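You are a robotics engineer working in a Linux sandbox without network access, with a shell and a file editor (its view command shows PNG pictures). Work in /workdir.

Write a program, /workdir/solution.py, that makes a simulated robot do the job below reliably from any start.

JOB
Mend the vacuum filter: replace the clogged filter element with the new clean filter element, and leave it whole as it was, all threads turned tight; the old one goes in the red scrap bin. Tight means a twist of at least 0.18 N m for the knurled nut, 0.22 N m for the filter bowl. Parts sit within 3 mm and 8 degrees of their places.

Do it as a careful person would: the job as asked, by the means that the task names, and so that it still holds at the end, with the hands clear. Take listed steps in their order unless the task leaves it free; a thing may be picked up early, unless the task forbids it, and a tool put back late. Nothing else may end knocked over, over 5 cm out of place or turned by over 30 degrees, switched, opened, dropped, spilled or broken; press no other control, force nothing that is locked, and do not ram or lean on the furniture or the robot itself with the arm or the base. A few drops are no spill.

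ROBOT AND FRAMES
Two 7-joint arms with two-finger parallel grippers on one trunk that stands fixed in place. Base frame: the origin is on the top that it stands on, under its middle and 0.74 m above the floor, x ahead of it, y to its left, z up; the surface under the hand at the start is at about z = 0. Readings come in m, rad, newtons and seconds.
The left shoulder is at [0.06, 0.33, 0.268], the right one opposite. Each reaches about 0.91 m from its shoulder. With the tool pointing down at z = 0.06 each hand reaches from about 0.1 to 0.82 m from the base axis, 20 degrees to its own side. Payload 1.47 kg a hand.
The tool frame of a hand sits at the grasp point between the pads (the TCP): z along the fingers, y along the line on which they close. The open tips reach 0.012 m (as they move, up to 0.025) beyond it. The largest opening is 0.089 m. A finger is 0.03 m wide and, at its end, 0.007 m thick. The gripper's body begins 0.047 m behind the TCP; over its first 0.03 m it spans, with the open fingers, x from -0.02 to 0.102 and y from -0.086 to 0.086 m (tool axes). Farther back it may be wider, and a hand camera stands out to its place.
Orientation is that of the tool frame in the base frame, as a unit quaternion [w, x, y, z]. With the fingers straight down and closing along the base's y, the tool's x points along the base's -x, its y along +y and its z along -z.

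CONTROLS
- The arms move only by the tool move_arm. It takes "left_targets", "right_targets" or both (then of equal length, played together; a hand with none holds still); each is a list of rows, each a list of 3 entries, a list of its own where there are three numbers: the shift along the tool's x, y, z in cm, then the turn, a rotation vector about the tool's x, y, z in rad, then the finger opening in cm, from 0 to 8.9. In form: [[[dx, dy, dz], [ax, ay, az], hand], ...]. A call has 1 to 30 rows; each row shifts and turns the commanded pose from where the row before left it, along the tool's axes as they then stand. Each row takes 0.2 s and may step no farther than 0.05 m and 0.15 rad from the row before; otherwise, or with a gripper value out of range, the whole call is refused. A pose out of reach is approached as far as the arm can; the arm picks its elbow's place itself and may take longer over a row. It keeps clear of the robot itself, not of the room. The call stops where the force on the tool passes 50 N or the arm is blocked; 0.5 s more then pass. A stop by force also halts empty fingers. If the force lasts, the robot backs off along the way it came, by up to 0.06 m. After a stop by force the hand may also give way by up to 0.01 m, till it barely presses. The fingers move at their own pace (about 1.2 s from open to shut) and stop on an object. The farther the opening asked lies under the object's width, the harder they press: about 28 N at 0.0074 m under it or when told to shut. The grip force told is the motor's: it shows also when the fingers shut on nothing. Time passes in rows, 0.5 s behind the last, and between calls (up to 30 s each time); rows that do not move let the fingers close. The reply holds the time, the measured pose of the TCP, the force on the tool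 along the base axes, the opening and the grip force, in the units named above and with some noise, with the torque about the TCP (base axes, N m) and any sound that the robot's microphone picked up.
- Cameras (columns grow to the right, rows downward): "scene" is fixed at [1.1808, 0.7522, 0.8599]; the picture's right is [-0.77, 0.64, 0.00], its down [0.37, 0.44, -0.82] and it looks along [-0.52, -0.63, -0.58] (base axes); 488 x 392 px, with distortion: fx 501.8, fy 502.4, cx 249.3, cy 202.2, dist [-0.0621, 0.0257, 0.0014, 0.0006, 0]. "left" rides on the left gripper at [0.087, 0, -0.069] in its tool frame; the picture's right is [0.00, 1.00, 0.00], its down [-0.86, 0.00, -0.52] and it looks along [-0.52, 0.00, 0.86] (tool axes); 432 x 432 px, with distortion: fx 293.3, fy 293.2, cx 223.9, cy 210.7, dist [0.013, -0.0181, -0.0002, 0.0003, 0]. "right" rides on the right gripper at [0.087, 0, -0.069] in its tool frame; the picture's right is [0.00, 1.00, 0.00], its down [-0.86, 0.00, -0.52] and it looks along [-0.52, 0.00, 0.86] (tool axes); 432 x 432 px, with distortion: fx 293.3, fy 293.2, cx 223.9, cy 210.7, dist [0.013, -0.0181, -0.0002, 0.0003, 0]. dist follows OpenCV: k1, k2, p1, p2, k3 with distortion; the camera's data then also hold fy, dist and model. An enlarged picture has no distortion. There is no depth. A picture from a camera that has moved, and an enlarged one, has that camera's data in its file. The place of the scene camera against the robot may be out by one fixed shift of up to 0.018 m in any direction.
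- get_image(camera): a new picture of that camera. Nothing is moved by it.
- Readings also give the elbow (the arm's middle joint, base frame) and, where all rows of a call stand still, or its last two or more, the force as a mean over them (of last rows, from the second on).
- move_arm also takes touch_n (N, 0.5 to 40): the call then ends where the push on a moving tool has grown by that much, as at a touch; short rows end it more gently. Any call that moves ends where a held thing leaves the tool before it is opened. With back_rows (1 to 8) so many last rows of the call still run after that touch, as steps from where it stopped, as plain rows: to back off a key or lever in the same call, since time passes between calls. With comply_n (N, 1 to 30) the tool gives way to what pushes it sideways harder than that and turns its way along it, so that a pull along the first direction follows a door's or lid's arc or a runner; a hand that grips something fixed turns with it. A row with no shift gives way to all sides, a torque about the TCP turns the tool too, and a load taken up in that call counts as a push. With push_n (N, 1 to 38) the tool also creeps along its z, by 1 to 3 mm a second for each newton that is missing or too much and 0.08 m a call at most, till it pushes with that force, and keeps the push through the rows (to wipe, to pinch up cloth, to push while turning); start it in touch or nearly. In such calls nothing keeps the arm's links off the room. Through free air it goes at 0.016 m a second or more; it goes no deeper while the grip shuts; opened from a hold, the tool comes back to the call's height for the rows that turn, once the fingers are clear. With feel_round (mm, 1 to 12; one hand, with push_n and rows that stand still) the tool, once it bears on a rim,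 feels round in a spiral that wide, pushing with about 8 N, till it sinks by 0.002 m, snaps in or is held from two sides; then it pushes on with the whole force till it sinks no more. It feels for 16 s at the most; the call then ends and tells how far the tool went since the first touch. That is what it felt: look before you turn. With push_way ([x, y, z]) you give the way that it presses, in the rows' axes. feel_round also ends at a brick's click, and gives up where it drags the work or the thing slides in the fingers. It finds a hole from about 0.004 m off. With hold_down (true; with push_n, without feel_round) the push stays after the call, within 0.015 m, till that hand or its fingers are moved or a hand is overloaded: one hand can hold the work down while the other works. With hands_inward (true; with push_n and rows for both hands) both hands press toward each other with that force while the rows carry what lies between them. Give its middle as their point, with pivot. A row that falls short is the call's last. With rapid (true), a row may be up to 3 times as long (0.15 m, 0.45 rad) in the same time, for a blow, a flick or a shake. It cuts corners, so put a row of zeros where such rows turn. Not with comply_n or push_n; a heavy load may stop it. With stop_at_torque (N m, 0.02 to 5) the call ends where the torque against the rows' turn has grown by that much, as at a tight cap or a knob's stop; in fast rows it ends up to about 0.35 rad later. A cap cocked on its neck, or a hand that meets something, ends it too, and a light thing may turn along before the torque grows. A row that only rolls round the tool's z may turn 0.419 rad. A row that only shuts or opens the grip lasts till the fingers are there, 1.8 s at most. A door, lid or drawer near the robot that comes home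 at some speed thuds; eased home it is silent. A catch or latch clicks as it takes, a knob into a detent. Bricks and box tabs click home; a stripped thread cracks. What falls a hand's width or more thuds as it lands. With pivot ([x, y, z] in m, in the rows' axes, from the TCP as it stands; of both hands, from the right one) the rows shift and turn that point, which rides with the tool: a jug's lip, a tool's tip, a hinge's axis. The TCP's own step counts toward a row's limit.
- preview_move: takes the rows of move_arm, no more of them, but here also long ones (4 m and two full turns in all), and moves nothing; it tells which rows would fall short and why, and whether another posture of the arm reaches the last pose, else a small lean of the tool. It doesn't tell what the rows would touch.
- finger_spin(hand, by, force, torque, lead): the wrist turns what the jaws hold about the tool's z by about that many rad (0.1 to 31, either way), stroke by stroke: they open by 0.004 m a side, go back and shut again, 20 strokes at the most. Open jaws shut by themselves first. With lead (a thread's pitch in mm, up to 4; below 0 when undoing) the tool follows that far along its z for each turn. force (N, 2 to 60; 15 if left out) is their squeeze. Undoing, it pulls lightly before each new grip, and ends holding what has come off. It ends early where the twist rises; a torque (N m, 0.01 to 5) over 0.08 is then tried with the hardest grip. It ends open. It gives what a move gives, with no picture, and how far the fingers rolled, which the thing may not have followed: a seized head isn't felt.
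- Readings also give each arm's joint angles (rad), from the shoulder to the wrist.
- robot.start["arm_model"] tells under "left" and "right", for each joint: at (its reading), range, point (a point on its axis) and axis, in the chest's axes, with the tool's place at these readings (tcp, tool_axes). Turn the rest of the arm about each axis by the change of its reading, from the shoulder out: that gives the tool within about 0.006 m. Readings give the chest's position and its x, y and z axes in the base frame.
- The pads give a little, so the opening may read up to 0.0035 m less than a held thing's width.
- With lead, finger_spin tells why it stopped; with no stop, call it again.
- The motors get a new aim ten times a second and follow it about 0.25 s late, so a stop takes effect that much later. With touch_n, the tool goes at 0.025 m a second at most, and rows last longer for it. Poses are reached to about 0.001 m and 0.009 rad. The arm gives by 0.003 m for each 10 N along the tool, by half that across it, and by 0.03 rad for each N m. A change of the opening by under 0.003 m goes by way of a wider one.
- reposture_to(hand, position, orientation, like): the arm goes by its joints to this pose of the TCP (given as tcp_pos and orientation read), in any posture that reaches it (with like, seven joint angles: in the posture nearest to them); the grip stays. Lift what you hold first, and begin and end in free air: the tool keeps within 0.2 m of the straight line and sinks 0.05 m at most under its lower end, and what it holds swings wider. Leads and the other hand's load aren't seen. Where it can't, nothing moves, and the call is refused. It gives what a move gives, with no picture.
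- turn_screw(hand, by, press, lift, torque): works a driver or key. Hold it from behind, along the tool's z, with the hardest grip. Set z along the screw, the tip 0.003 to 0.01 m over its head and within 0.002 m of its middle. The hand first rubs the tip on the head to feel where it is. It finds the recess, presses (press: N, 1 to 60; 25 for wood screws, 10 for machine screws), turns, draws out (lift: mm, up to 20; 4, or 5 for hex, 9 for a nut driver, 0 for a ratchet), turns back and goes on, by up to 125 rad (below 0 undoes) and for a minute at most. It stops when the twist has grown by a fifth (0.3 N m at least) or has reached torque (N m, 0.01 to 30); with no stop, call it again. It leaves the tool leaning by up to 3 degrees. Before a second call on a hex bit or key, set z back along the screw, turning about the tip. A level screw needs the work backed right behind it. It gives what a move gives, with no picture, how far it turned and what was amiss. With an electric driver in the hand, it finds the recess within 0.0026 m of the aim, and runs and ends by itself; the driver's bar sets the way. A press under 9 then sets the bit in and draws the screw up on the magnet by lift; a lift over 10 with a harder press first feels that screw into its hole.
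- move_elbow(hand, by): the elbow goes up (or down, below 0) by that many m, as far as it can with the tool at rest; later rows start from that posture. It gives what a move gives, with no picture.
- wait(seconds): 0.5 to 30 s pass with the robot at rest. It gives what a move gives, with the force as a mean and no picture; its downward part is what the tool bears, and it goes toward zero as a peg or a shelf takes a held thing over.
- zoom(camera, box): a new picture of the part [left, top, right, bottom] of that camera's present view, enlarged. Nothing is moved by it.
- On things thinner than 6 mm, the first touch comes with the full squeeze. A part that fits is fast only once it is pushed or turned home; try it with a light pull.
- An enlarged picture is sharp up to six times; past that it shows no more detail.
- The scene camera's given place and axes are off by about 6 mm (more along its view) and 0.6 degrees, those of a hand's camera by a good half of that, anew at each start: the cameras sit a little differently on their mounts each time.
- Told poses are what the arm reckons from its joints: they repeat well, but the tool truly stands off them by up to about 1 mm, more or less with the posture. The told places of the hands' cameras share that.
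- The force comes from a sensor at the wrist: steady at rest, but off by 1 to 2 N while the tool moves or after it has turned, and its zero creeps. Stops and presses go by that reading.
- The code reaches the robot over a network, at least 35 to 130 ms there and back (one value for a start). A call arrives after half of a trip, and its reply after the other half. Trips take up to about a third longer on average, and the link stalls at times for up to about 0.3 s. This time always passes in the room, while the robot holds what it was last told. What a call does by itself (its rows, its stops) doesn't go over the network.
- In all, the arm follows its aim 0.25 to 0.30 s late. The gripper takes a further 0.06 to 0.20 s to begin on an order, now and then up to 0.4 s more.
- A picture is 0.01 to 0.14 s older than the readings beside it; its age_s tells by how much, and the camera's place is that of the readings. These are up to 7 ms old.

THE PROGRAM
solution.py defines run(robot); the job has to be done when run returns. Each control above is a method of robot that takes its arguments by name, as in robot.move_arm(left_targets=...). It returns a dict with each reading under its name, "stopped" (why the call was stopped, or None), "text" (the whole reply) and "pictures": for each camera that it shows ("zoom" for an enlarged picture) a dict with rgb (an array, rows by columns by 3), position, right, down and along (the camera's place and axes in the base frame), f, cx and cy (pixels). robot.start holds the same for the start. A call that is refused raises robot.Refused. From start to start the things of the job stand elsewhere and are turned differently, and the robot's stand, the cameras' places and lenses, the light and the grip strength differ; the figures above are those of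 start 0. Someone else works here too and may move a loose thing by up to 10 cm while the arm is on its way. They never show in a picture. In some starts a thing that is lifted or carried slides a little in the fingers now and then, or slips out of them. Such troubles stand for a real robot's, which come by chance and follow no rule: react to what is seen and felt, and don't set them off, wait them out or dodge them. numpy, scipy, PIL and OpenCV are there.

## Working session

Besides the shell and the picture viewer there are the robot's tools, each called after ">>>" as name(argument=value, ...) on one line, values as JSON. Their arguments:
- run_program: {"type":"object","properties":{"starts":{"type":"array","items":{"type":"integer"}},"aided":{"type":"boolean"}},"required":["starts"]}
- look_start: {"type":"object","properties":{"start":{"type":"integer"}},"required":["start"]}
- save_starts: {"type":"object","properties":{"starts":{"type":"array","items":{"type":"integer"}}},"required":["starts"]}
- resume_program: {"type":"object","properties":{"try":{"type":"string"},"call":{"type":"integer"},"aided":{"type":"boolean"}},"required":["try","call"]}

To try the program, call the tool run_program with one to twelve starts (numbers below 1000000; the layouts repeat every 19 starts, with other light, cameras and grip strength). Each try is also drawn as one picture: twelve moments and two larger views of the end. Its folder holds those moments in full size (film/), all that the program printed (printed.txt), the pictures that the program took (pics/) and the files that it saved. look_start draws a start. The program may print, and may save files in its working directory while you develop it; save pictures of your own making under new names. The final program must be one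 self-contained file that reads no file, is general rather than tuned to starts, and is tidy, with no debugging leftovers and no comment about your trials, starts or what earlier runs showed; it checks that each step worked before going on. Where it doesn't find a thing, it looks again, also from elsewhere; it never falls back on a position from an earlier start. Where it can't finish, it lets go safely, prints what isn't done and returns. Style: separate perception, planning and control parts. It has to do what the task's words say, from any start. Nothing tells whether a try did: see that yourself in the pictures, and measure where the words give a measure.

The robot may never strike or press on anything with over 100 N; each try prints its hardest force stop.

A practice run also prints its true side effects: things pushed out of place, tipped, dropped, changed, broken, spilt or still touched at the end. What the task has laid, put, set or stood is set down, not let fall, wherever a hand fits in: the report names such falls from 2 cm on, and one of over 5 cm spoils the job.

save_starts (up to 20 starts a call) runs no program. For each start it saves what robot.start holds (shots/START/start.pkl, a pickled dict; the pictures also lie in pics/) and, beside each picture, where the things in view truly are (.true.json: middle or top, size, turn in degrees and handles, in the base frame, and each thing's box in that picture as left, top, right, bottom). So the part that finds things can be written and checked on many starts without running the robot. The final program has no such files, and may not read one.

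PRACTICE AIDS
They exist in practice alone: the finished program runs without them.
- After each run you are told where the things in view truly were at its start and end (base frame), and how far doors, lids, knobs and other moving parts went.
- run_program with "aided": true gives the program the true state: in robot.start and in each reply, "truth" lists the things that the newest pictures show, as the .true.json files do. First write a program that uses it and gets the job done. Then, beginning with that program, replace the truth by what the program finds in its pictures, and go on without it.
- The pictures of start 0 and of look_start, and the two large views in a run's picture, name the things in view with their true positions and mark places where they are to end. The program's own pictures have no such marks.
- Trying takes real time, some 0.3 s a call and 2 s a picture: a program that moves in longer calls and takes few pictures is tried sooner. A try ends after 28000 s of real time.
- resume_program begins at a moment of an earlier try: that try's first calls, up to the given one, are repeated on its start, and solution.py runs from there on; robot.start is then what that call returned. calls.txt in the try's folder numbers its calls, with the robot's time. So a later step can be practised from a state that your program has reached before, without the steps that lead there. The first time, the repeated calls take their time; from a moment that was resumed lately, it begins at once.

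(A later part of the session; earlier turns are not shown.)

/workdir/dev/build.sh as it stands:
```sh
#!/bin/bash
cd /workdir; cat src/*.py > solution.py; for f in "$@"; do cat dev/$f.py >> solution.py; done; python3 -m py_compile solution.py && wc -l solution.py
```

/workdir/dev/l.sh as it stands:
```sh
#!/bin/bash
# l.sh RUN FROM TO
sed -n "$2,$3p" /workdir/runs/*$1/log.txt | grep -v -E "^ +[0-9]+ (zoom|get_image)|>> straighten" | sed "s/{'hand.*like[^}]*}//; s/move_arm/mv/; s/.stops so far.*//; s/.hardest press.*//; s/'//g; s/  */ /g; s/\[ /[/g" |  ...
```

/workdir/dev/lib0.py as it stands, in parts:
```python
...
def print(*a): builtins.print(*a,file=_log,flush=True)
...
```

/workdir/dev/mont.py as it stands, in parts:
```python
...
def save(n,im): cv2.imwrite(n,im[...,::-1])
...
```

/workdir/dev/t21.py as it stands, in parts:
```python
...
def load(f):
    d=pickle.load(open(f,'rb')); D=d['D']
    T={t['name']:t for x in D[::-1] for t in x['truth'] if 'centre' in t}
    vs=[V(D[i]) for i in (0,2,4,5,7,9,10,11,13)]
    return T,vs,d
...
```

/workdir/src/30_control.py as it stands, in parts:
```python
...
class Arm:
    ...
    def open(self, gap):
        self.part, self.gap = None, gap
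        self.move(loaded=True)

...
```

```bash
cd /workdir && cat src/20_planning.py
```

```text
# ======================================================================== planning

SWINGS = np.linspace(-2.4, 2.4, 17)     # yaws of the tool, from the way that the arm points
TILTS = (-0.6, -0.45, -0.25, 0.0, 0.25, 0.5, 0.7, 0.97)     # a quarter turn that keeps the hand off the table


def bearing(side, point):
    """The way that the arm points when it works at the point."""
    x, y, _ = point - SHOULDERS[side]
    return float(np.arctan2(y, x))


def spare_reach(side, places, tool_z=-UP):
    """How far each place of the TCP is from being too far off, or too near, for the arm."""
    flange = places - 0.247 * tool_z - SHOULDERS[side]
    along = flange @ tool_z
    across = np.linalg.norm(flange - along[..., None] * tool_z, axis=-1)
    return np.minimum(0.644 - np.hypot(along, across - 0.076), apart(flange, np.zeros(3)) - 0.17)


def forearm_balls(side, place, axes):
    """Balls, in the frame of a tool that stands so, that fill the wrist and the forearm with the elbow up."""
    inward = -heading(bearing(side, place)) @ axes
    wrist = np.r_[0.076 * unit(inward[:2]), -0.25]
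    line = SHOULDERS[side] - place - axes @ wrist
    bend = np.sqrt(max(0.324 ** 2 - line @ line / 4, 0))
    elbow = 0.55 * line + (bend - 0.07) * unit(np.cross(np.cross(line, UP), line))
    return np.array([(*wrist + share * elbow @ axes, 0.055) for share in (0, 0.25, 0.5, 0.75)])


def strain(side, pose):
    """0 if the wrist is well bent down in that pose, 1 or more if it is so straight that the forearm may roll over."""
    wrist, *_, elbow = forearm_balls(side, pose.pos, pose.axes)[:, :3] @ pose.axes.T + pose.pos
    bend = np.cross(unit(wrist - elbow), pose.axes[:, 2]) @ heading(bearing(side, wrist) + np.pi / 2)
    return max(0.4 - bend, 0) / 0.3


def way_round(side, start, goal):
    """Poses from one to the other: straight, or in an arc where that would pass near the arm's own foot."""
    shoulder = SHOULDERS[side]
    if apart(np.linspace(start.pos, goal.pos, 9), shoulder).min() > 0.25:
        return [start, goal]
    ends = [(bearing(side, pose.pos), apart(pose.pos, shoulder), pose.pos[2], pose.yaw, pose.tilt) for pose in (start, goal)]
    arc = np.linspace(*ends, int(abs(ends[0][0] - ends[1][0]) / 0.4) + 2)[1:-1]
    return [start, *(Pose(at(shoulder + out * heading(way), z), yaw, tilt) for way, out, z, yaw, tilt in arc), goal]


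def swing_of(side, pose):
    return pose.yaw - bearing(side, pose.pos)


def turns_much(side, start, goal):
    return abs(swing_of(side, start) - swing_of(side, goal)) > 0.8


def way_across(side, start, goal, share):
    """Poses from one to the other. A large turn of the wrist is made on the spot, after that share of the way."""
    if not turns_much(side, start, goal):
        return way_round(side, start, goal)
    place = start.pos + share * (goal.pos - start.pos)
    before, after = (Pose(place, bearing(side, place) + swing_of(side, pose)) for pose in (start, goal))
    return way_round(side, start, before) + way_round(side, after, goal)


def lowest(pose, balls):
    """Height of the balls' lowest point over the TCP."""
    return (balls[:, :3] @ pose.axes[2] - balls[:, 3]).min()


def passing_gap(part):
    """A finger gap that passes round the part."""
    return 2 * part.radius + 0.019


def upright_tilt(grip):
    """The tilt of the tool at which a part, lying so in the tool frame, is upright."""
    tilt = float(np.arctan2(grip.axis[0], -grip.axis[2]))
    return tilt if abs(tilt) > 0.025 else 0.0


def resting_tilt(grip):
    """A tilt at which the part can be put on the table, and by how many quarter turns it is then from upright."""
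    tilts = wrapped(upright_tilt(grip) + np.pi / 2 * np.array([0, 1, -1, 2]))
    allowed = np.clip(tilts, TILTS[0] - 0.05, TILTS[-1] + 0.08)
    best = np.argmax(abs(tilts - allowed) < 0.15)
    return round(float(allowed[best]), 6), (0, 1, 1, 2)[best]


def grip_on(part, lie, place, axes):
    """How the part lies in the frame of a tool that stands so, once the fingers have centred it."""
    grip = Lie(((lie.foot - place) @ axes) * [1, 0, 1], unit((lie.axis @ axes) * [1, 0, 1]))
    if part.reversible and abs(upright_tilt(grip) - np.mean(TILTS)) > np.pi / 2:
        return Lie(grip.point(part.height), -grip.axis)
    return grip


def regrips(part, grip, tilt):
    """How often the part has to be put down and taken anew before it is well held, upright at that tilt."""
    slid = grip.point(part.hold) - PAD * UP
    if abs(upright_tilt(grip) - tilt) < 0.1 and abs(slid[0]) < 0.01 and abs(slid[2]) < 0.003 + 0.15 * part.height:
        return 0
    return 1 + resting_tilt(grip)[1]


def rested(part, lie):
    """How a part comes to rest on the table when it is let go so, just over it."""
    axis = np.sign(lie.axis[2]) * UP if abs(lie.axis[2]) > 0.7 else unit(at(lie.axis, 0))
    lie = lie_about(part, lie.middle(part), axis)
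    return lie.moved(-lie.bottom(part) * UP)


def loaded_balls(part, grip, gap):
    """Balls that fill the hand, opened so far, and the part in it."""
    skin = grip.skin(part)
    return np.vstack([hand_balls(gap), np.c_[skin, np.zeros(len(skin))]])


class Bench:
    """What is known of the table and the things on it, and the choice of poses and ways among them."""

    def __init__(self, views, stud, scrap_bin=None):
        self.views, self.stud, self.bin = views, stud, None
        self.fitted = [OLD, CAP, NUT, BOWL]
        self.loose, self.lost = {}, {}
        self.cells = grid((0.35, 0.0), 0.8, 0.005)
        self.bare = bare_table(views, self.cells)
        self.mark(apart(self.cells, stud) < 0.08)
        scrap_bin = scrap_bin or find_bin(views)
        if scrap_bin:
            self.put_bin(scrap_bin, views)
        self.leaflet = find_leaflet(self.cells, self.bare, stud)
        self.inland = 0.005 * ndimage.distance_transform_edt(table_top(self.bare))

    # ---- what is where

    def mark(self, known):
        """Note cells as known. What is neither that nor bare table counts as clutter: leaflet, wall, table's edge."""
        self.bare |= known | ndimage.binary_closing(self.bare | known, np.ones((4, 4)))
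        self.clutter = 0.005 * (ndimage.distance_transform_edt(self.bare) - ndimage.distance_transform_edt(~self.bare))
        self.bulky = 0.005 * ndimage.distance_transform_edt(self.clutter > -0.04) - 0.04

    def put_bin(self, scrap_bin, views):
        self.bin = scrap_bin
        from_bin, red = self.from_bin(self.cells), np.any([view.shows("red", self.cells) for view in views], 0)
        self.mark((from_bin < 0.02) | (from_bin < 0.1) & red)

    def lose(self, part, near):
        self.fitted = [other for other in self.fitted if other is not part]
        self.loose.pop(part, None)
        self.lost[part] = near

    def note(self, part, lie):
        self.lost.pop(part, None)
        if apart(lie.foot, self.stud) < 0.0025 and lie.axis[2] > 0.99 and lie.foot[2] < part.seat + 1.4 * part.travel + 0.001:
            self.fitted.append(part)
        else:
            self.loose[part] = lie
            self.mark(apart(self.cells, lie.middle(part)) < part.radius + 0.015)

    def lookup(self, chart, points):
        index = ((points[..., :2] - self.cells[0, 0, :2]) / 0.005).reshape(-1, 2).T
        return ndimage.map_coordinates(chart, index, order=1, mode="nearest").reshape(points.shape[:-1])

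    def from_bin(self, points, box=BIN_OUTSIDE):
        return outside_box((points - self.bin[0]) @ about_z(self.bin[1]), box)

    def is_scrapped(self):
        return OLD in self.loose and self.from_bin(self.loose[OLD].middle(OLD), BIN_INSIDE) < 0 \
            and self.loose[OLD].bottom(OLD) < 0.02

    def filter_top(self):
        askew = [lie.skin(part)[:, 2].max() for part, lie in self.loose.items() if apart(lie.foot, self.stud) < 0.03]
        return max([STUD_TOP, *askew, *(STUD_TOP + 0.8 * part.height for part in self.lost),
                    *(part.seat + part.height for part in self.fitted)])

    def posts(self, but=None):
        """Upright cylinders (middle, radius, height) round the robot's feet, the filter and the loose parts."""
        posts = [*ROBOT_POSTS, (self.stud, 0.073, 0.014), (self.stud, 0.055, 0.05),
                 (self.stud, 0.04 if self.lost else 0.005, self.filter_top())]
        posts += [(self.stud, part.radius, part.seat + part.height) for part in self.fitted]
        for part, lie in self.loose.items():
            if part is not but:
                skin = lie.skin(part)
                posts.append((lie.middle(part), apart(skin, lie.middle(part)).max(), skin[:, 2].max()))
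        return posts

    def is_open(self, points):
        """Whether a part can lie at each point: on the table, and not within the robot or something bulky."""
        gaps = [apart(points, middle) - radius for middle, radius, _ in ROBOT_POSTS]
        return np.min([*gaps, self.lookup(self.inland, points), self.lookup(self.bulky, points)], 0) > 0.005

    def is_free(self, part, lie):
        """Whether the part can lie so, without being inside anything that is known."""
        middle = lie.middle(part)
        others = [other.middle(its) for its, other in self.loose.items()]
        others += [at(self.stud, its.seat + its.height / 2) for its in self.fitted if its.reversible and part.reversible]
        return self.is_open(middle) and all(np.linalg.norm(middle - other) > 0.012 for other in others)

    def floor(self, part, point):
        """Height of what the part would lie on at that point."""
        if apart(point, self.stud) < 0.001:
            return part.seat + part.travel
        return BIN_FLOOR if self.from_bin(point) < 0 else 0.0

    def suspects(self, views, part, tried=()):
        """Places, other than the tried ones, at which a lost part may have its middle, the likeliest first."""
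        near = self.lost[part]
        points = grid(near, 0.48, 0.004)[..., None, :] + np.array([0.01, 0.03, 0.05])[:, None] * UP
        score = find_loose(views, part, points)
        by_filter = apart(points, self.stud) < 0.09
        score[by_filter] -= 0.8 * np.maximum(find_loose(self.views, part, points[by_filter]), 0)
        places = peaks(points, score * self.is_open(points) * (1 - apart(points, near)), 0.05, 12)
        if apart(near, self.stud) < 0.15 and BOWL not in self.fitted:
            first = int(apart(near, self.stud) > 0.04)
            rises = np.arange(0.01, STUD_TOP - part.seat + 0.005, 0.033)[:2]
            places[first:first] = [at(self.stud, part.seat + part.height / 2 + rise) for rise in rises]
        return [place for place in places if all(np.linalg.norm(place - old) > 0.012 for old in tried)][:4]

    # ---- room to move

    def clearance(self, side, points, but=None):
        """Distance of points on that arm from everything but the table top and the named part."""
        z, clutter = points[..., 2], self.lookup(self.clutter, points)
        sides = [(apart(points, middle) - radius, z - top) for middle, radius, top in self.posts(but)]
        sides.append((apart(points, SHOULDERS[OTHER[side]]) - 0.12, abs(z - 0.27) - 0.17))
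        if self.bin:
            sides.append((np.maximum(self.from_bin(points), -self.from_bin(points, BIN_INSIDE)), z - BIN_RIM))
        if self.leaflet:
            local = (points - self.leaflet[0]) @ about_z(self.leaflet[1])
            before = np.sin(LEAFLET_LEAN) * z - np.cos(LEAFLET_LEAN) * (local[..., 1] - LEAFLET[1]) - 0.005
            sides.append((outside_box(local, LEAFLET) - 0.005, np.maximum(before, z - LEAFLET_TOP)))
        gaps = [np.where((a > 0) & (b > 0), np.hypot(a, b), np.maximum(a, b)) for a, b in sides]
        slope = np.max([clutter, 0.37 * (z - 0.03) + 0.93 * clutter, z - 0.27], 0)
        return np.min([*gaps, slope, self.lookup(self.inland, points)], 0)

    def room(self, side, pose, balls, but=None, enough=0.025):
        """The least clearance of the balls and the forearm in a pose, which may have many places."""
        balls = np.vstack([balls, forearm_balls(side, pose.pos.reshape(-1, 3).mean(0), pose.axes)])
        gaps = self.clearance(side, pose.pos[..., None, :] + balls[:, :3] @ pose.axes.T, but) - balls[:, 3]
        return np.minimum(gaps.min(-1), enough) + 0.05 * (np.minimum(gaps, 0.05).mean(-1) - 0.05)

    def route(self, side, start, goal, balls, loaded):
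        """Poses that lead to the goal with room to spare. A load is kept low, so that it cannot fall far."""
        ends = start.pos[2], goal.pos[2]
        heights = np.unique([*ends, *np.arange(min(ends), 0.41, 0.012)])
        ways = [way_across(side, start.at(0), goal.at(0), share) for share in (0.5, 1, 0)]
        return best_of(self.profile(side, way, heights, ends, balls, 25 * loaded)
                       for way in ways[:3 if turns_much(side, start, goal) else 1])[1]

    def profile(self, side, way, heights, ends, balls, dread):
        """Merit and poses of the best level and upright legs along a way, where each metre of height costs the dread."""
        poses = [way[0], *(pose for here, there in zip(way, way[1:]) for pose in here.steps_to(there, 0.02))]
        cost, choices = np.where(heights == ends[0], 0.0, np.inf), []
        for pose in poses:
            column = pose.moved(heights[:, None] * UP)
            room = np.min([self.room(side, column, balls, enough=0.015), heights + lowest(pose, balls),
                           spare_reach(side, column.pos, pose.axes[:, 2])], 0)
            toll = 1 + dread * heights + ((0.015 - room) / 0.003) ** 2
            climb = np.r_[0, np.cumsum((toll[1:] + toll[:-1]) * np.diff(heights) / 0.04)]
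            total = (cost + toll / 2)[:, None] + abs(climb[:, None] - climb) + (heights[:, None] != heights) + toll / 2
            cost = total.min(0)
            choices.append(total.argmin(0))
        level, legs = np.searchsorted(heights, ends[1]), []
        merit = -cost[level]
        for pose, choice in zip(poses[::-1], choices[::-1]):
            legs += [pose.at(heights[level]), pose.at(heights[choice[level]])]
            level = choice[level]
        return merit, legs[::-1]

    def handiest_side(self, open_room):
        """The arm that best reaches filter and bin; of two that do about as well, the one toward the open room."""
        things = np.array([self.stud, self.stud, self.bin[0] if self.bin else self.stud])
        things[:, 1] += np.copysign(0.06, open_room[1])
        return min(SHOULDERS, key=lambda side: ((apart(things, SHOULDERS[side]) - 0.43) ** 4).sum())

    def lookout(self, side, point):
        """The place nearest over the point at which the hand can turn round, clear of walls and of the robot."""
        cells, out = self.cells, apart(self.cells, SHOULDERS[side])
        room = np.min([out - 0.28, 0.6 - out, apart(cells, SHOULDERS[OTHER[side]]) - 0.26,
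                       apart(cells, np.zeros(3)) - 0.16, cells[..., 0] - 0.12, self.inland - 0.14], 0)
        merit = 10 * np.minimum(room, 0) - apart(cells, point)
        return at(cells[np.unravel_index(merit.argmax(), merit.shape)], 0.31)

    # ---- poses, each with its merit and best first

    def grip_poses(self, side, part, tilt, swing):
        """Poses for taking a loose part that is wanted upright at that tilt."""
        lie = self.loose[part]
        way, lying = bearing(side, lie.foot), np.hypot(*lie.axis[:2])
        along = wrapped(np.arctan2(lie.axis[1], lie.axis[0]) - way + np.array([0, np.pi]))
        place = lie.point(part.height / 2 + (part.hold - part.height / 2) * lie.axis[2])
        balls, options = np.vstack([hand_balls(passing_gap(part)), hand_balls(2 * part.radius)]), []
        for turn, lean, aside in product(along[abs(along) < 2.8] if lying > 0.15 else SWINGS, {tilt, *TILTS}, (0, 0.007, -0.007)):
            pad = PAD * UP + lying ** 2 * np.array([np.copysign(0.005, lean - 0.2), 0, 0.006])
            pose = pose_with(pad, place + aside * heading(way + turn), way + turn, lean)
            pose = pose.at(max(pose.pos[2], max(lie.bottom(part), 0) + finger_depth(lean) + 0.0005))
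            if spare_reach(side, np.array([pose.pos, pose.pos + 0.1 * UP]), pose.axes[:, 2]).min() > 0:
                work = 0.02 * regrips(part, grip_on(part, lie, pose.pos, pose.axes), tilt)
                work += 0.01 * abs(lean - tilt) + 1.3 * abs(aside) + 0.0005 * abs(turn - swing) + 0.03 * strain(side, pose)
                room = self.room(side, pose, balls, part)
                sight = self.clearance(side, np.linspace(lie.middle(part), pose.pos + pose.axes @ CAMERA, 16), part).min()
                options.append((room + 3 * min(room - 0.003, 0) + 0.6 * min(sight - 0.008, 0) - work, pose))
        return best_first(options)

    def way_out(self, side, part, least):
        """The shift that frees a part which has rolled against something, or None if both fingers have the least room."""
        lie = self.loose[part]
        if abs(lie.axis[2]) > 0.3:
            return None
        middle, across = lie.middle(part), unit(np.cross(lie.axis, UP))
        ways = [about_z(angle) @ across for angle in np.arange(0, 6, np.pi / 4 if part.short else np.pi)]
        shifts = np.arange(0, 0.1, 0.012)[:, None, None] * ways
        fingers = shifts[..., None, :] + middle - 0.008 * UP + np.outer([1, -1], across) * (part.radius + 0.012)
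        room = self.clearance(side, fingers, part)
        if self.from_bin(middle, BIN_INSIDE) > 0:
            room = np.minimum(room, self.from_bin(fingers))
        room = np.minimum(room.min(-1), 0.025) - 0.03 * np.linalg.norm(shifts, axis=-1)
        passage = np.minimum(self.clearance(side, shifts[..., None, :] + lie.skin(part), part), 0).mean(-1)
        room[np.minimum.accumulate(passage) < passage[0] - 0.0002] = -1
        return shifts.reshape(-1, 3)[room.argmax()] if room[0, 0] < min(least, room.max() - 0.004) else None

    def drag_poses(self, side, part):
        """Poses with the fingers at the ends of a lying part or, if it is too long, on its back; and their gap."""
        lie = self.loose[part]
        gap, tip = (part.height + 0.014, -0.006) if part.short else (1.4 * part.radius, 0.7 * part.radius)
        way = bearing(side, lie.foot)
        turns = wrapped(np.arctan2(lie.axis[1], lie.axis[0]) - way + np.pi / 2 * (part.short + np.array([0, 2])))
        poses = [pose_with(TIP * UP, lie.middle(part) + tip * UP, way + turn, tilt)
                 for turn, tilt in product(turns, (0.0, 0.3, -0.3) if part.short else [0.0])]
        return best_first((self.room(side, pose, hand_balls(gap), part), pose) for pose in poses), gap

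    def free_spots(self, part, sides):
        """Places near the filter where the part is clear of everything and in easy reach of those arms."""
        spots = grid(self.stud, 0.4, 0.01)
        gaps = [self.lookup(self.clutter, spots) - 0.04, self.from_bin(spots) - 0.015]
        gaps += [apart(spots, middle) - radius - 0.4 * min(top, 0.25) for middle, radius, top in self.posts(part)]
        gaps += [apart(spots, SHOULDERS[OTHER[side]]) - 0.19 for side in sides]
        room = np.minimum(np.min(gaps, 0) - part.radius - 0.3 * part.height, 0.042)
        reach = np.minimum(np.min([spare_reach(side, spots + 0.15 * UP) for side in sides], 0), 0.11)
        merit = room + 0.4 * reach + 2 * np.minimum(reach - 0.01, 0) - 0.2 * apart(spots, self.stud)
        merit[(room < 0) | (reach < 0)] = -1
        return [(merit[apart(spots, spot) == 0][0], spot) for spot in peaks(spots, merit, -1, 40)]

    def resting_poses(self, side, taker, part, grip, swing):
        """Poses that put a held part on the table, as nearly upright as can be, for the taker to take it again."""
        tilt, quarters = resting_tilt(grip)
        balls, options = loaded_balls(part, grip, passing_gap(part)), []
        for (merit, spot), turn in product(self.free_spots(part, {side, taker}), SWINGS):
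            middle = at(spot, part.radius if quarters == 1 else part.height / 2)
            poses = [pose_with(grip.middle(part), middle, bearing(side, spot) + turn, tilt)]
            if quarters == 1:
                x, y, _ = poses[0].axes @ grip.axis
                poses.append(pose_with(PAD * UP, middle, np.arctan2(y, x), TILTS[0]))
                merit -= 0.02 * abs(wrapped(poses[1].yaw - bearing(taker, spot)))
            reach = min(spare_reach(side, pose.pos + 0.1 * UP, pose.axes[:, 2]) for pose in poses)
            if reach > 0:
                merit += 3 * min(self.room(side, pose, balls, part) for pose in poses) + 0.5 * min(reach, 0.08)
                options.append((merit - 0.005 * abs(turn - swing) - 0.045 * strain(side, poses[0]), poses[0]))
        return best_first(options)

    def stud_poses(self, side, tool_point, z, balls, tilt, swing):
        """Poses that bring a point of the tool to that height on the filter's axis."""
        poses = [pose_with(tool_point, at(self.stud, z), bearing(side, self.stud) + turn, tilt) for turn in SWINGS]
        return best_first((self.room(side, pose, balls[balls[:, 2] < -0.05]) - 0.002 * abs(turn - swing), pose)
                          for turn, pose in zip(SWINGS, poses))

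    def bin_poses(self, side, grip, tilts):
        """Poses that stand the gripped old element in the bin, or hold it just over its floor."""
        local = np.array(list(product(np.linspace(-0.015, 0.015, 5), np.linspace(-0.025, 0.045, 8), (0, 0.007, 0.014))))
        places = local @ about_z(self.bin[1]).T + self.bin[0]
        balls, options = loaded_balls(OLD, grip, 2 * OLD.radius + 0.008), []
        for turn, tilt in product(np.linspace(-2.6, 2.6, 27), tilts):
            pose = pose_with(grip.middle(OLD), np.zeros(3), bearing(side, self.bin[0]) + turn, tilt)
            pose = replace(pose, pos=places + at(pose.pos, BIN_FLOOR - (grip.skin(OLD) @ pose.axes[2]).min()))
            reach = np.minimum(*(spare_reach(side, pose.pos + z * UP, pose.axes[:, 2]) for z in (0, 0.09)))
            if reach.max() > 0:
                merit = (self.room(side, pose, balls, OLD, 0.015) - 0.5 * local[:, 2] + 0.2 * np.minimum(reach, 0.02)
                         - 0.005 * abs(tilt) - 0.02 * abs(tilt - upright_tilt(grip)) - 0.0003 * abs(turn) - (reach < 0))
                options.append((merit.max(), replace(pose, pos=pose.pos[merit.argmax()])))
        return best_first(options)

    def scrap_poses(self, side):
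        """Poses in the bin for all the tilts with which the old element might be taken."""
        ups = {tilt: Pose(np.zeros(3), 0.0, tilt).axes[2] for tilt in TILTS[:-1]}
        return best_first(option for tilt, up in ups.items()
                          for option in self.bin_poses(side, Lie(PAD * UP - OLD.hold * up, up), [tilt]))
```

```bash
cd /workdir && grep -n '!!' runs/038_start288/log.txt | cut -c1-200; cat dev/wrap.py
```

```text
356:!! pick_up Lost('the baffle cap is not where it was')
390:!! pick_up Lost('the baffle cap is not where it was')


# ---- development logging
import time as _time, traceback as _tb, pickle as _pk
np.set_printoptions(precision=4,suppress=True,linewidth=220)
_log=open('log.txt','w'); _rec=open('rec.pkl','wb')
_QUIET=False
def _p(*a): print(*a,file=_log,flush=True)
def _fmt(x):
    if isinstance(x,Lie): return f'Lie{np.round(x.foot*1e3,1)}{np.round(x.axis,2)}'
    if isinstance(x,Pose): return f'Pose{np.round(x.pos*1e3,1)},{x.yaw:.2f},{x.tilt:.2f}'
    if isinstance(x,Part): return x.name
    if isinstance(x,(list,tuple)): return '['+','.join(_fmt(i) for i in x[:4])+']'
    if isinstance(x,(float,np.floating)): return f'{x:.4f}'
    if isinstance(x,np.ndarray): return str(x) if x.size<7 else 'arr'
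    return str(x) if isinstance(x,(str,int,bool,np.bool_,type(None))) else '.'
def _trace(owner,name,enter=False):
    f=owner[name] if isinstance(owner,dict) else getattr(owner,name)
    def g(*a,**k):
        if enter and name!='reachable': _p('>>',name,_fmt(a[1:]))
        t=_time.process_time()
        try: r=f(*a,**k)
        except Exception as e:
            if not hasattr(e,'_s'): _p('!!',name,repr(e)); e._s=1; _QUIET and 'slipped' in str(e) or print('!!',name,e)
            raise
        if not enter or r is not None: _p('  =',name,_fmt(a[1][:1] if name=='reachable' else a[1:2]),_fmt(r),f'{_time.process_time()-t:.1f}s')
        if name=='take': _p('  = grip',_fmt(a[0].grip))
        if name=='calibrate': _p('  = stud',a[0].bench.stud,a[0].arm.eye_shift)
        return r
    if isinstance(owner,dict): owner[name]=g
    else: setattr(owner,name,g)
for _n in list(globals()):
    if _n.startswith('fit_') or _n in('find_filter','find_bin'): _trace(globals(),_n)
for _n in('suspects',): _trace(Bench,_n)
_trace(Arm,'take',True)
for _n,_f in list(vars(Job).items()):
    if callable(_f) and _n not in('__init__','steps','way_to','over','grip_pose','middle_yaw','see_fitted','see_held','see_loose','withdraw','look_round','look_over','turn_round','look_about','approach','travel','let_go','attempt','choose_arm','use','regrip'): _trace(Job,_n,True)
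class _Proxy:
    def __init__(s,r): s._r=r; s.Refused=r.Refused; s.start={k:v for k,v in r.start.items() if k!='truth'}; s._n=0; s._T={}
    def __getattr__(s,name):
        def f(**k):
            s._n+=1
            try: r=getattr(s._r,name)(**k)
            except s.Refused as e: _pk.dump((s._n,name,k,str(e)),_rec); _p('   ',s._n,name,'REFUSED',e); raise
            _pk.dump((s._n,name,k,r),_rec); _rec.flush()
            side=k.get('hand') or ('left' if 'left_targets' in k else 'right')
            o={a:b for a,b in k.items() if 'targets' not in a}
            if name=='preview_move':
                if 'every row is in reach' not in r: _p('   ',s._n,'preview',r['text'][:200].replace('\n',' '))
            elif side+'_tcp_pos' in r:
                g=lambda n:r[side+'_'+n]
                ex={a[:14]:(b[:150] if isinstance(b,str) else b) for a,b in r.items() if not a.startswith(('left','right','chest','stopped in','stops so','hardest press','stopped ('))  and a not in('text','pictures','truth','time_s') and b is not None}
                if 'stopped' in ex: ex['stopped']=ex['stopped'].replace('stopped in row ','').split('; the commanded')[0].replace('the force on the tool changed by as much as was asked','touch').replace('the torque grew by the amount asked','torque')
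                _p('   ',s._n,r['time_s'],side[0],name[:11],len(k.get(side+'_targets',[])),o or '',np.round(np.array(g('tcp_pos'))*1e3,1),'F',g('wrist_force'),'Tz',g('torque')[2],'gap',g('finger_gap'),g('finger_force'),'q',np.round(g('joint angles'),1),'el',round(float((np.array(g('elbow'))-SHOULDERS[side])@heading(bearing(side,np.array(g('tcp_pos')))+np.pi/2)),2),ex or '')
            else: _p('   ',s._n,name,o)
            for t in r.get('truth',[]):
                if 'centre' in t:
                    v=(t['centre'],t['tilt'])
                    if s._T.get(t['name'])!=v: _p('        T',t['name'],t['centre'],'tilt',t['tilt'],'yaw',t['yaw'],t['foot_top_z'])
                    s._T[t['name']]=v
            return {a:b for a,b in r.items() if a!='truth'}
        return f
_run=run
def run(robot):
    _pk.dump((0,'start',{},robot.start),_rec)
    try: _run(_Proxy(robot))
    except Exception:
        _p(_tb.format_exc()); print(_tb.format_exc()[-100:])
_bif=bin_is_filled
def bin_is_filled(view,b):
    _p('  = filled',view.share(OLD.colour, bin_floor(b) + OLD.radius * UP, 0.01).max()); return _bif(view,b)
```

```bash
cd /workdir && W=200 dev/l.sh 038_start288 345 425
```

```text
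>> fetch [baffle cap,right,0.0000]
>> pick_up [baffle cap,right,0.0000]
 = reachable [[0.0248,Pose[210.7 51.5 26.5],3.29,0.00]] [0.0248,Pose[210.7 51.5 26.5],3.29,0.00] 0.0s
 = reachable [[0.0248,Pose[210.7 51.5 26.5],3.29,0.00]] [0.0248,Pose[210.7 51.5 26.5],3.29,0.00] 0.0s
 223 371.8 r mv 9 [211. 51.6 125.5] F [-0.1, 0.0, 0.2] Tz 0.01 gap 0.0592 0.1 q [1. -0. 0.2 2.4 0. 0.8 -2.1] el 0.0 
 = fit_near [baffle cap] [0.8412,Lie[209.6 51.8 -0. ][0. 0. 1.]] 0.2s
 225 373.0 r mv 1 [209.9 51.4 125.3] F [0.0, 0.0, -0.1] Tz 0.01 gap 0.0592 0.0 q [1. -0. 0.2 2.4 0. 0.8 -2.1] el 0.0 
 226 377.6 r mv 20 {touch_n: 4} [209.9 52.1 26.6] F [0.0, -0.2, 0.0] Tz 0.0 gap 0.0592 0.1 q [1. 0.2 0.2 2.5 -0.1 0.5 -2. ] el -0.01 
 = fit_near [baffle cap] [0.0255,Lie[209.2 56.6 -0. ][-0. 0. 1.]] 0.2s
!! pick_up Lost(the baffle cap is not where it was)
 228 379.1 r mv 3 [210.1 51.6 125.6] F [0.1, 0.0, -0.1] Tz -0.01 gap 0.0592 0.0 q [1. -0. 0.2 2.4 0. 0.8 -2.1] el 0.0 
>> locate [baffle cap]
 229 381.1 r mv 6 [210.1 49.8 310.5] F [-0.4, 0.1, -0.1] Tz 0.0 gap 0.0887 0.1 q [1. -0.2 0.2 2.1 0.1 1.3 -2.1] el 0.02 
 231 384.4 r reposture_t 0 [209.8 49.7 310. ] F [0.3, -0.2, -0.1] Tz -0.05 gap 0.0887 0.1 q [0.9 -0.2 0.2 2.1 0.1 1.3 -0.1] el 0.02 
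 233 387.8 r reposture_t 0 [209.9 49.6 310. ] F [0.3, 0.2, 0.2] Tz -0.04 gap 0.0887 0.0 q [0.8 -0.3 0.3 2.1 0.1 1.3 2. ] el 0.02 
 = suspects [[.,.,.]] [[0.1739 0.1441 0.01 ],[0.29 -0.0696 0.11 ],[0.1859 0.1161 0.05 ],[0.3019 -0.0119 0.01 ]] 0.7s
>> examine [baffle cap,[0.1739 0.1441 0.01 ]]
 235 390.2 r mv 4 [200. 110.7 309.8] F [0.2, 0.0, -0.1] Tz -0.03 gap 0.0887 0.1 q [0.9 -0.1 0.4 1.9 0. 1.3 2.1] el 0.01 
 237 393.6 r reposture_t 0 [200.1 110.2 309.9] F [0.4, -0.1, 0.5] Tz -0.03 gap 0.0887 0.1 q [0.9 -0.1 0.3 1.9 0. 1.3 -0. ] el 0.01 
 239 396.9 r reposture_t 0 [200. 110.3 309.6] F [0.1, 0.3, -0.2] Tz -0.01 gap 0.0887 0.0 q [0.9 -0.1 0.3 1.9 0. 1.3 -2.1] el 0.01 
 = fit_anyhow [baffle cap] [0.8045,Lie[174.1 145.9 0. ][0. -0. 1.]] 1.3s
 = examine [baffle cap] [0.8045,Lie[174.1 145.9 0. ][0. -0. 1.]] 1.7s
>> install [baffle cap]
>> fetch [baffle cap,right,0.0000]
>> pick_up [baffle cap,right,0.0000]
 = reachable [[-0.0004,Pose[174.1 145.9 26.5],1.04,0.00]] [-0.0004,Pose[174.1 145.9 26.5],1.04,0.00] 0.1s
 = reachable [[-0.0004,Pose[174.1 145.9 26.5],1.04,0.00]] [-0.0004,Pose[174.1 145.9 26.5],1.04,0.00] 0.1s
 243 405.1 r reposture_t 0 [200.5 110.3 309.7] F [0.4, 0.3, -0.1] Tz -0.04 gap 0.0887 0.0 q [0.8 -0.1 0.4 1.9 0. 1.3 0.3] el 0.01 
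 244 407.4 r mv 8 [173.7 146.4 124.8] F [0.4, -0.1, -0.1] Tz -0.03 gap 0.0599 0.0 q [1. 0.2 0.4 2.1 -0.1 0.8 0.4] el -0.02 
 = fit_near [baffle cap] [0.6688,Lie[174.4 145.6 0. ][0. -0. 1.]] 0.2s
 246 408.5 r mv 1 [173.9 145.9 124.7] F [0.1, 0.2, 0.0] Tz -0.03 gap 0.0599 0.1 q [1. 0.2 0.4 2.1 -0.1 0.8 0.4] el -0.02 
 247 413.1 r mv 20 {touch_n: 4} [174.6 145.5 27.4] F [0.0, 0.0, -0.1] Tz 0.01 gap 0.0599 0.0 q [1. 0.4 0.3 2.2 -0.2 0.6 0.5] el -0.04 
 = fit_near [baffle cap] [0.0262,Lie[177.2 147.1 0. ][0. -0. 1.]] 0.2s
!! pick_up Lost(the baffle cap is not where it was)
 249 414.6 r mv 3 [174.3 145.8 125.6] F [0.0, 0.1, 0.2] Tz -0.01 gap 0.0599 0.1 q [1. 0.2 0.4 2.1 -0.1 0.8 0.4] el -0.02 
>> locate [baffle cap]
 250 417.3 r mv 8 [200.5 109.8 310.8] F [0.3, 0.3, -0.1] Tz 0.0 gap 0.0887 0.1 q [0.9 -0.1 0.4 1.9 0. 1.3 0.3] el 0.01 
 251 420.1 r reposture_t 0 [200.2 110. 310. ] F [-0.2, 0.0, -0.2] Tz 0.0 gap 0.0887 0.1 q [0.8 -0.1 0.4 1.9 0. 1.3 2.1] el 0.01 
 253 423.5 r reposture_t 0 [199.6 110.1 309.4] F [0.1, 0.0, -0.1] Tz 0.0 gap 0.0887 0.1 q [0.8 -0.1 0.4 1.9 0. 1.3 -0. ] el 0.01 
 255 426.8 r reposture_t 0 [200.3 110.1 310.2] F [-0.1, -0.1, 0.4] Tz 0.03 gap 0.0887 0.0 q [0.9 -0.1 0.4 1.9 0. 1.3 -2.1] el 0.01 
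 = suspects [[.,.,.]] [[0.1746 0.1455 0.01 ],[0.2746 0.0015 0.05 ],[0.2986 -0.0185 0.01 ]] 0.7s
>> examine [baffle cap,[0.1746 0.1455 0.01 ]]
 258 431.3 r reposture_t 0 [200. 109.7 309.9] F [0.1, 0.2, -0.2] Tz 0.0 gap 0.0887 0.0 q [0.8 -0.1 0.4 1.9 0. 1.3 -0. ] el 0.01 
 260 434.6 r reposture_t 0 [199.8 110.2 310.3] F [0.1, -0.1, -0.2] Tz 0.0 gap 0.0887 0.1 q [0.7 -0.1 0.5 1.9 0. 1.3 2.1] el 0.01 
 = fit_anyhow [baffle cap] [0.8131,Lie[174.2 146. 0. ][0. -0. 1.]] 1.1s
 = examine [baffle cap] [0.8131,Lie[174.2 146. 0. ][0. -0. 1.]] 1.6s
>> install [baffle cap]
>> fetch [baffle cap,right,0.0000]
>> pick_up [baffle cap,right,0.0000]
 = reachable [[0.0001,Pose[174.2 146. 26.5],1.04,0.00]] [-0.0067,Pose[168.4 142.1 26.5],3.74,0.00] 0.2s
 = reachable [[-0.0067,Pose[168.4 142.1 26.5],3.74,0.00]] [-0.0067,Pose[168.4 142.1 26.5],3.74,0.00] 0.2s
 264 445.8 r reposture_t 0 [200.2 109.7 310.2] F [-0.2, 0.0, 0.0] Tz 0.04 gap 0.0887 0.2 q [0.8 -0.1 0.4 1.9 0. 1.3 -2.4] el 0.01 
 265 448.0 r mv 8 [167.9 142.1 125. ] F [0.0, -0.1, 0.0] Tz 0.05 gap 0.0599 0.0 q [0.8 0.2 0.6 2.1 -0.2 0.8 -2.3] el -0.03 
 = fit_near [baffle cap] [0.8335,Lie[175.1 145. -0. ][0. 0. 1.]] 0.2s
 267 449.2 r mv 1 [169.3 141.4 125.2] F [-0.1, -0.2, 0.0] Tz 0.04 gap 0.0599 0.0 q [0.8 0.2 0.6 2.1 -0.2 0.8 -2.3] el -0.03 
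 268 453.8 r mv 20 {touch_n: 4} [169.4 141.2 26.2] F [0.2, 0.2, 0.3] Tz 0.01 gap 0.0599 0.1 q [0.9 0.4 0.5 2.2 -0.3 0.6 -2.1] el -0.05 
 = fit_near [baffle cap] [0.9166,Lie[174.8 145.3 -0. ][0. 0. 1.]] 0.2s
 270 455.6 r mv 1 [169.4 141.2 26.5] F [0.0, -0.1, 0.1] Tz 0.01 gap 0.0403 24.7 q [0.9 0.4 0.5 2.2 -0.3 0.6 -2.1] el -0.05 
>> lift [baffle cap,Lie[174.8 145.3 0. ][0. -0. 1.]]
```

```bash
cd /workdir && ls runs/038_start288/pics | wc -l && python3 - <<'E'
import pickle,numpy as np
from PIL import Image
f=open('runs/038_start288/rec.pkl','rb'); ims=[]
while True:
    try: n,name,k,r=pickle.load(f)
    except EOFError: break
    if n in (245,248,252,269):
        p=list(r['pictures'].values())[0]; ims.append(Image.fromarray(np.asarray(p['rgb'])).resize((400,400))); print(n,name,k)
W=Image.new('RGB',(1600,400))
for i,m in enumerate(ims): W.paste(m,(400*i,0))
W.save('/tmp/a288.png')
E
```

```text
182
245 zoom {'camera': 'right', 'box': [159, 110, 289, 241]}
248 zoom {'camera': 'right', 'box': [145, 197, 298, 351]}
252 get_image {'camera': 'right'}
269 zoom {'camera': 'right', 'box': [147, 213, 297, 363]}
```

View /tmp/a288.png

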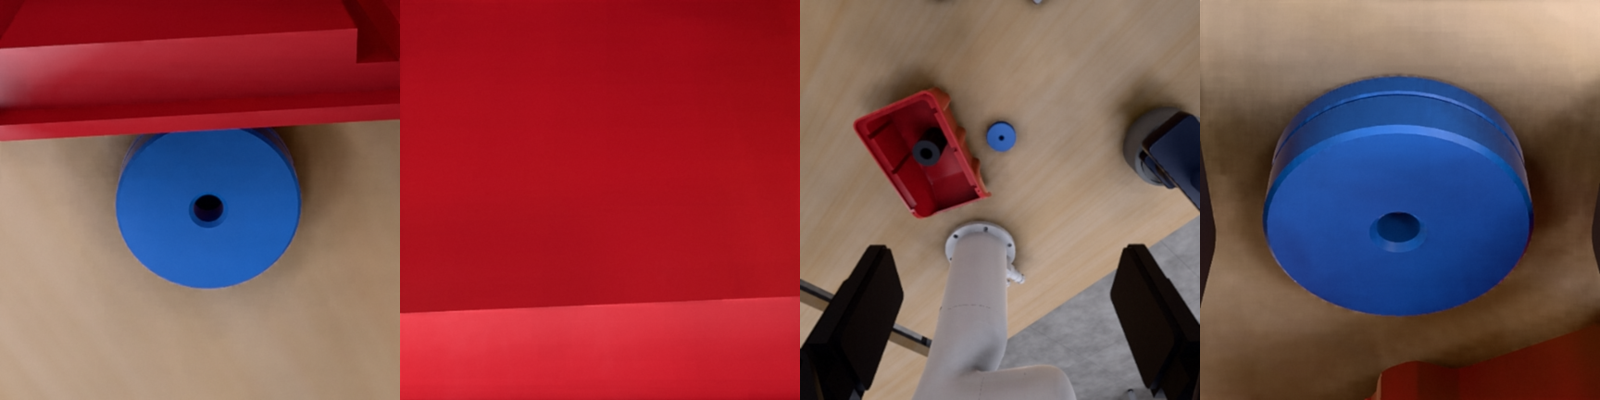

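```bash
cd /workdir && dev/build.sh wrap && cmp solution.py runs/038_start288/solution.py && echo same
```

```text
1864 solution.py
same
```

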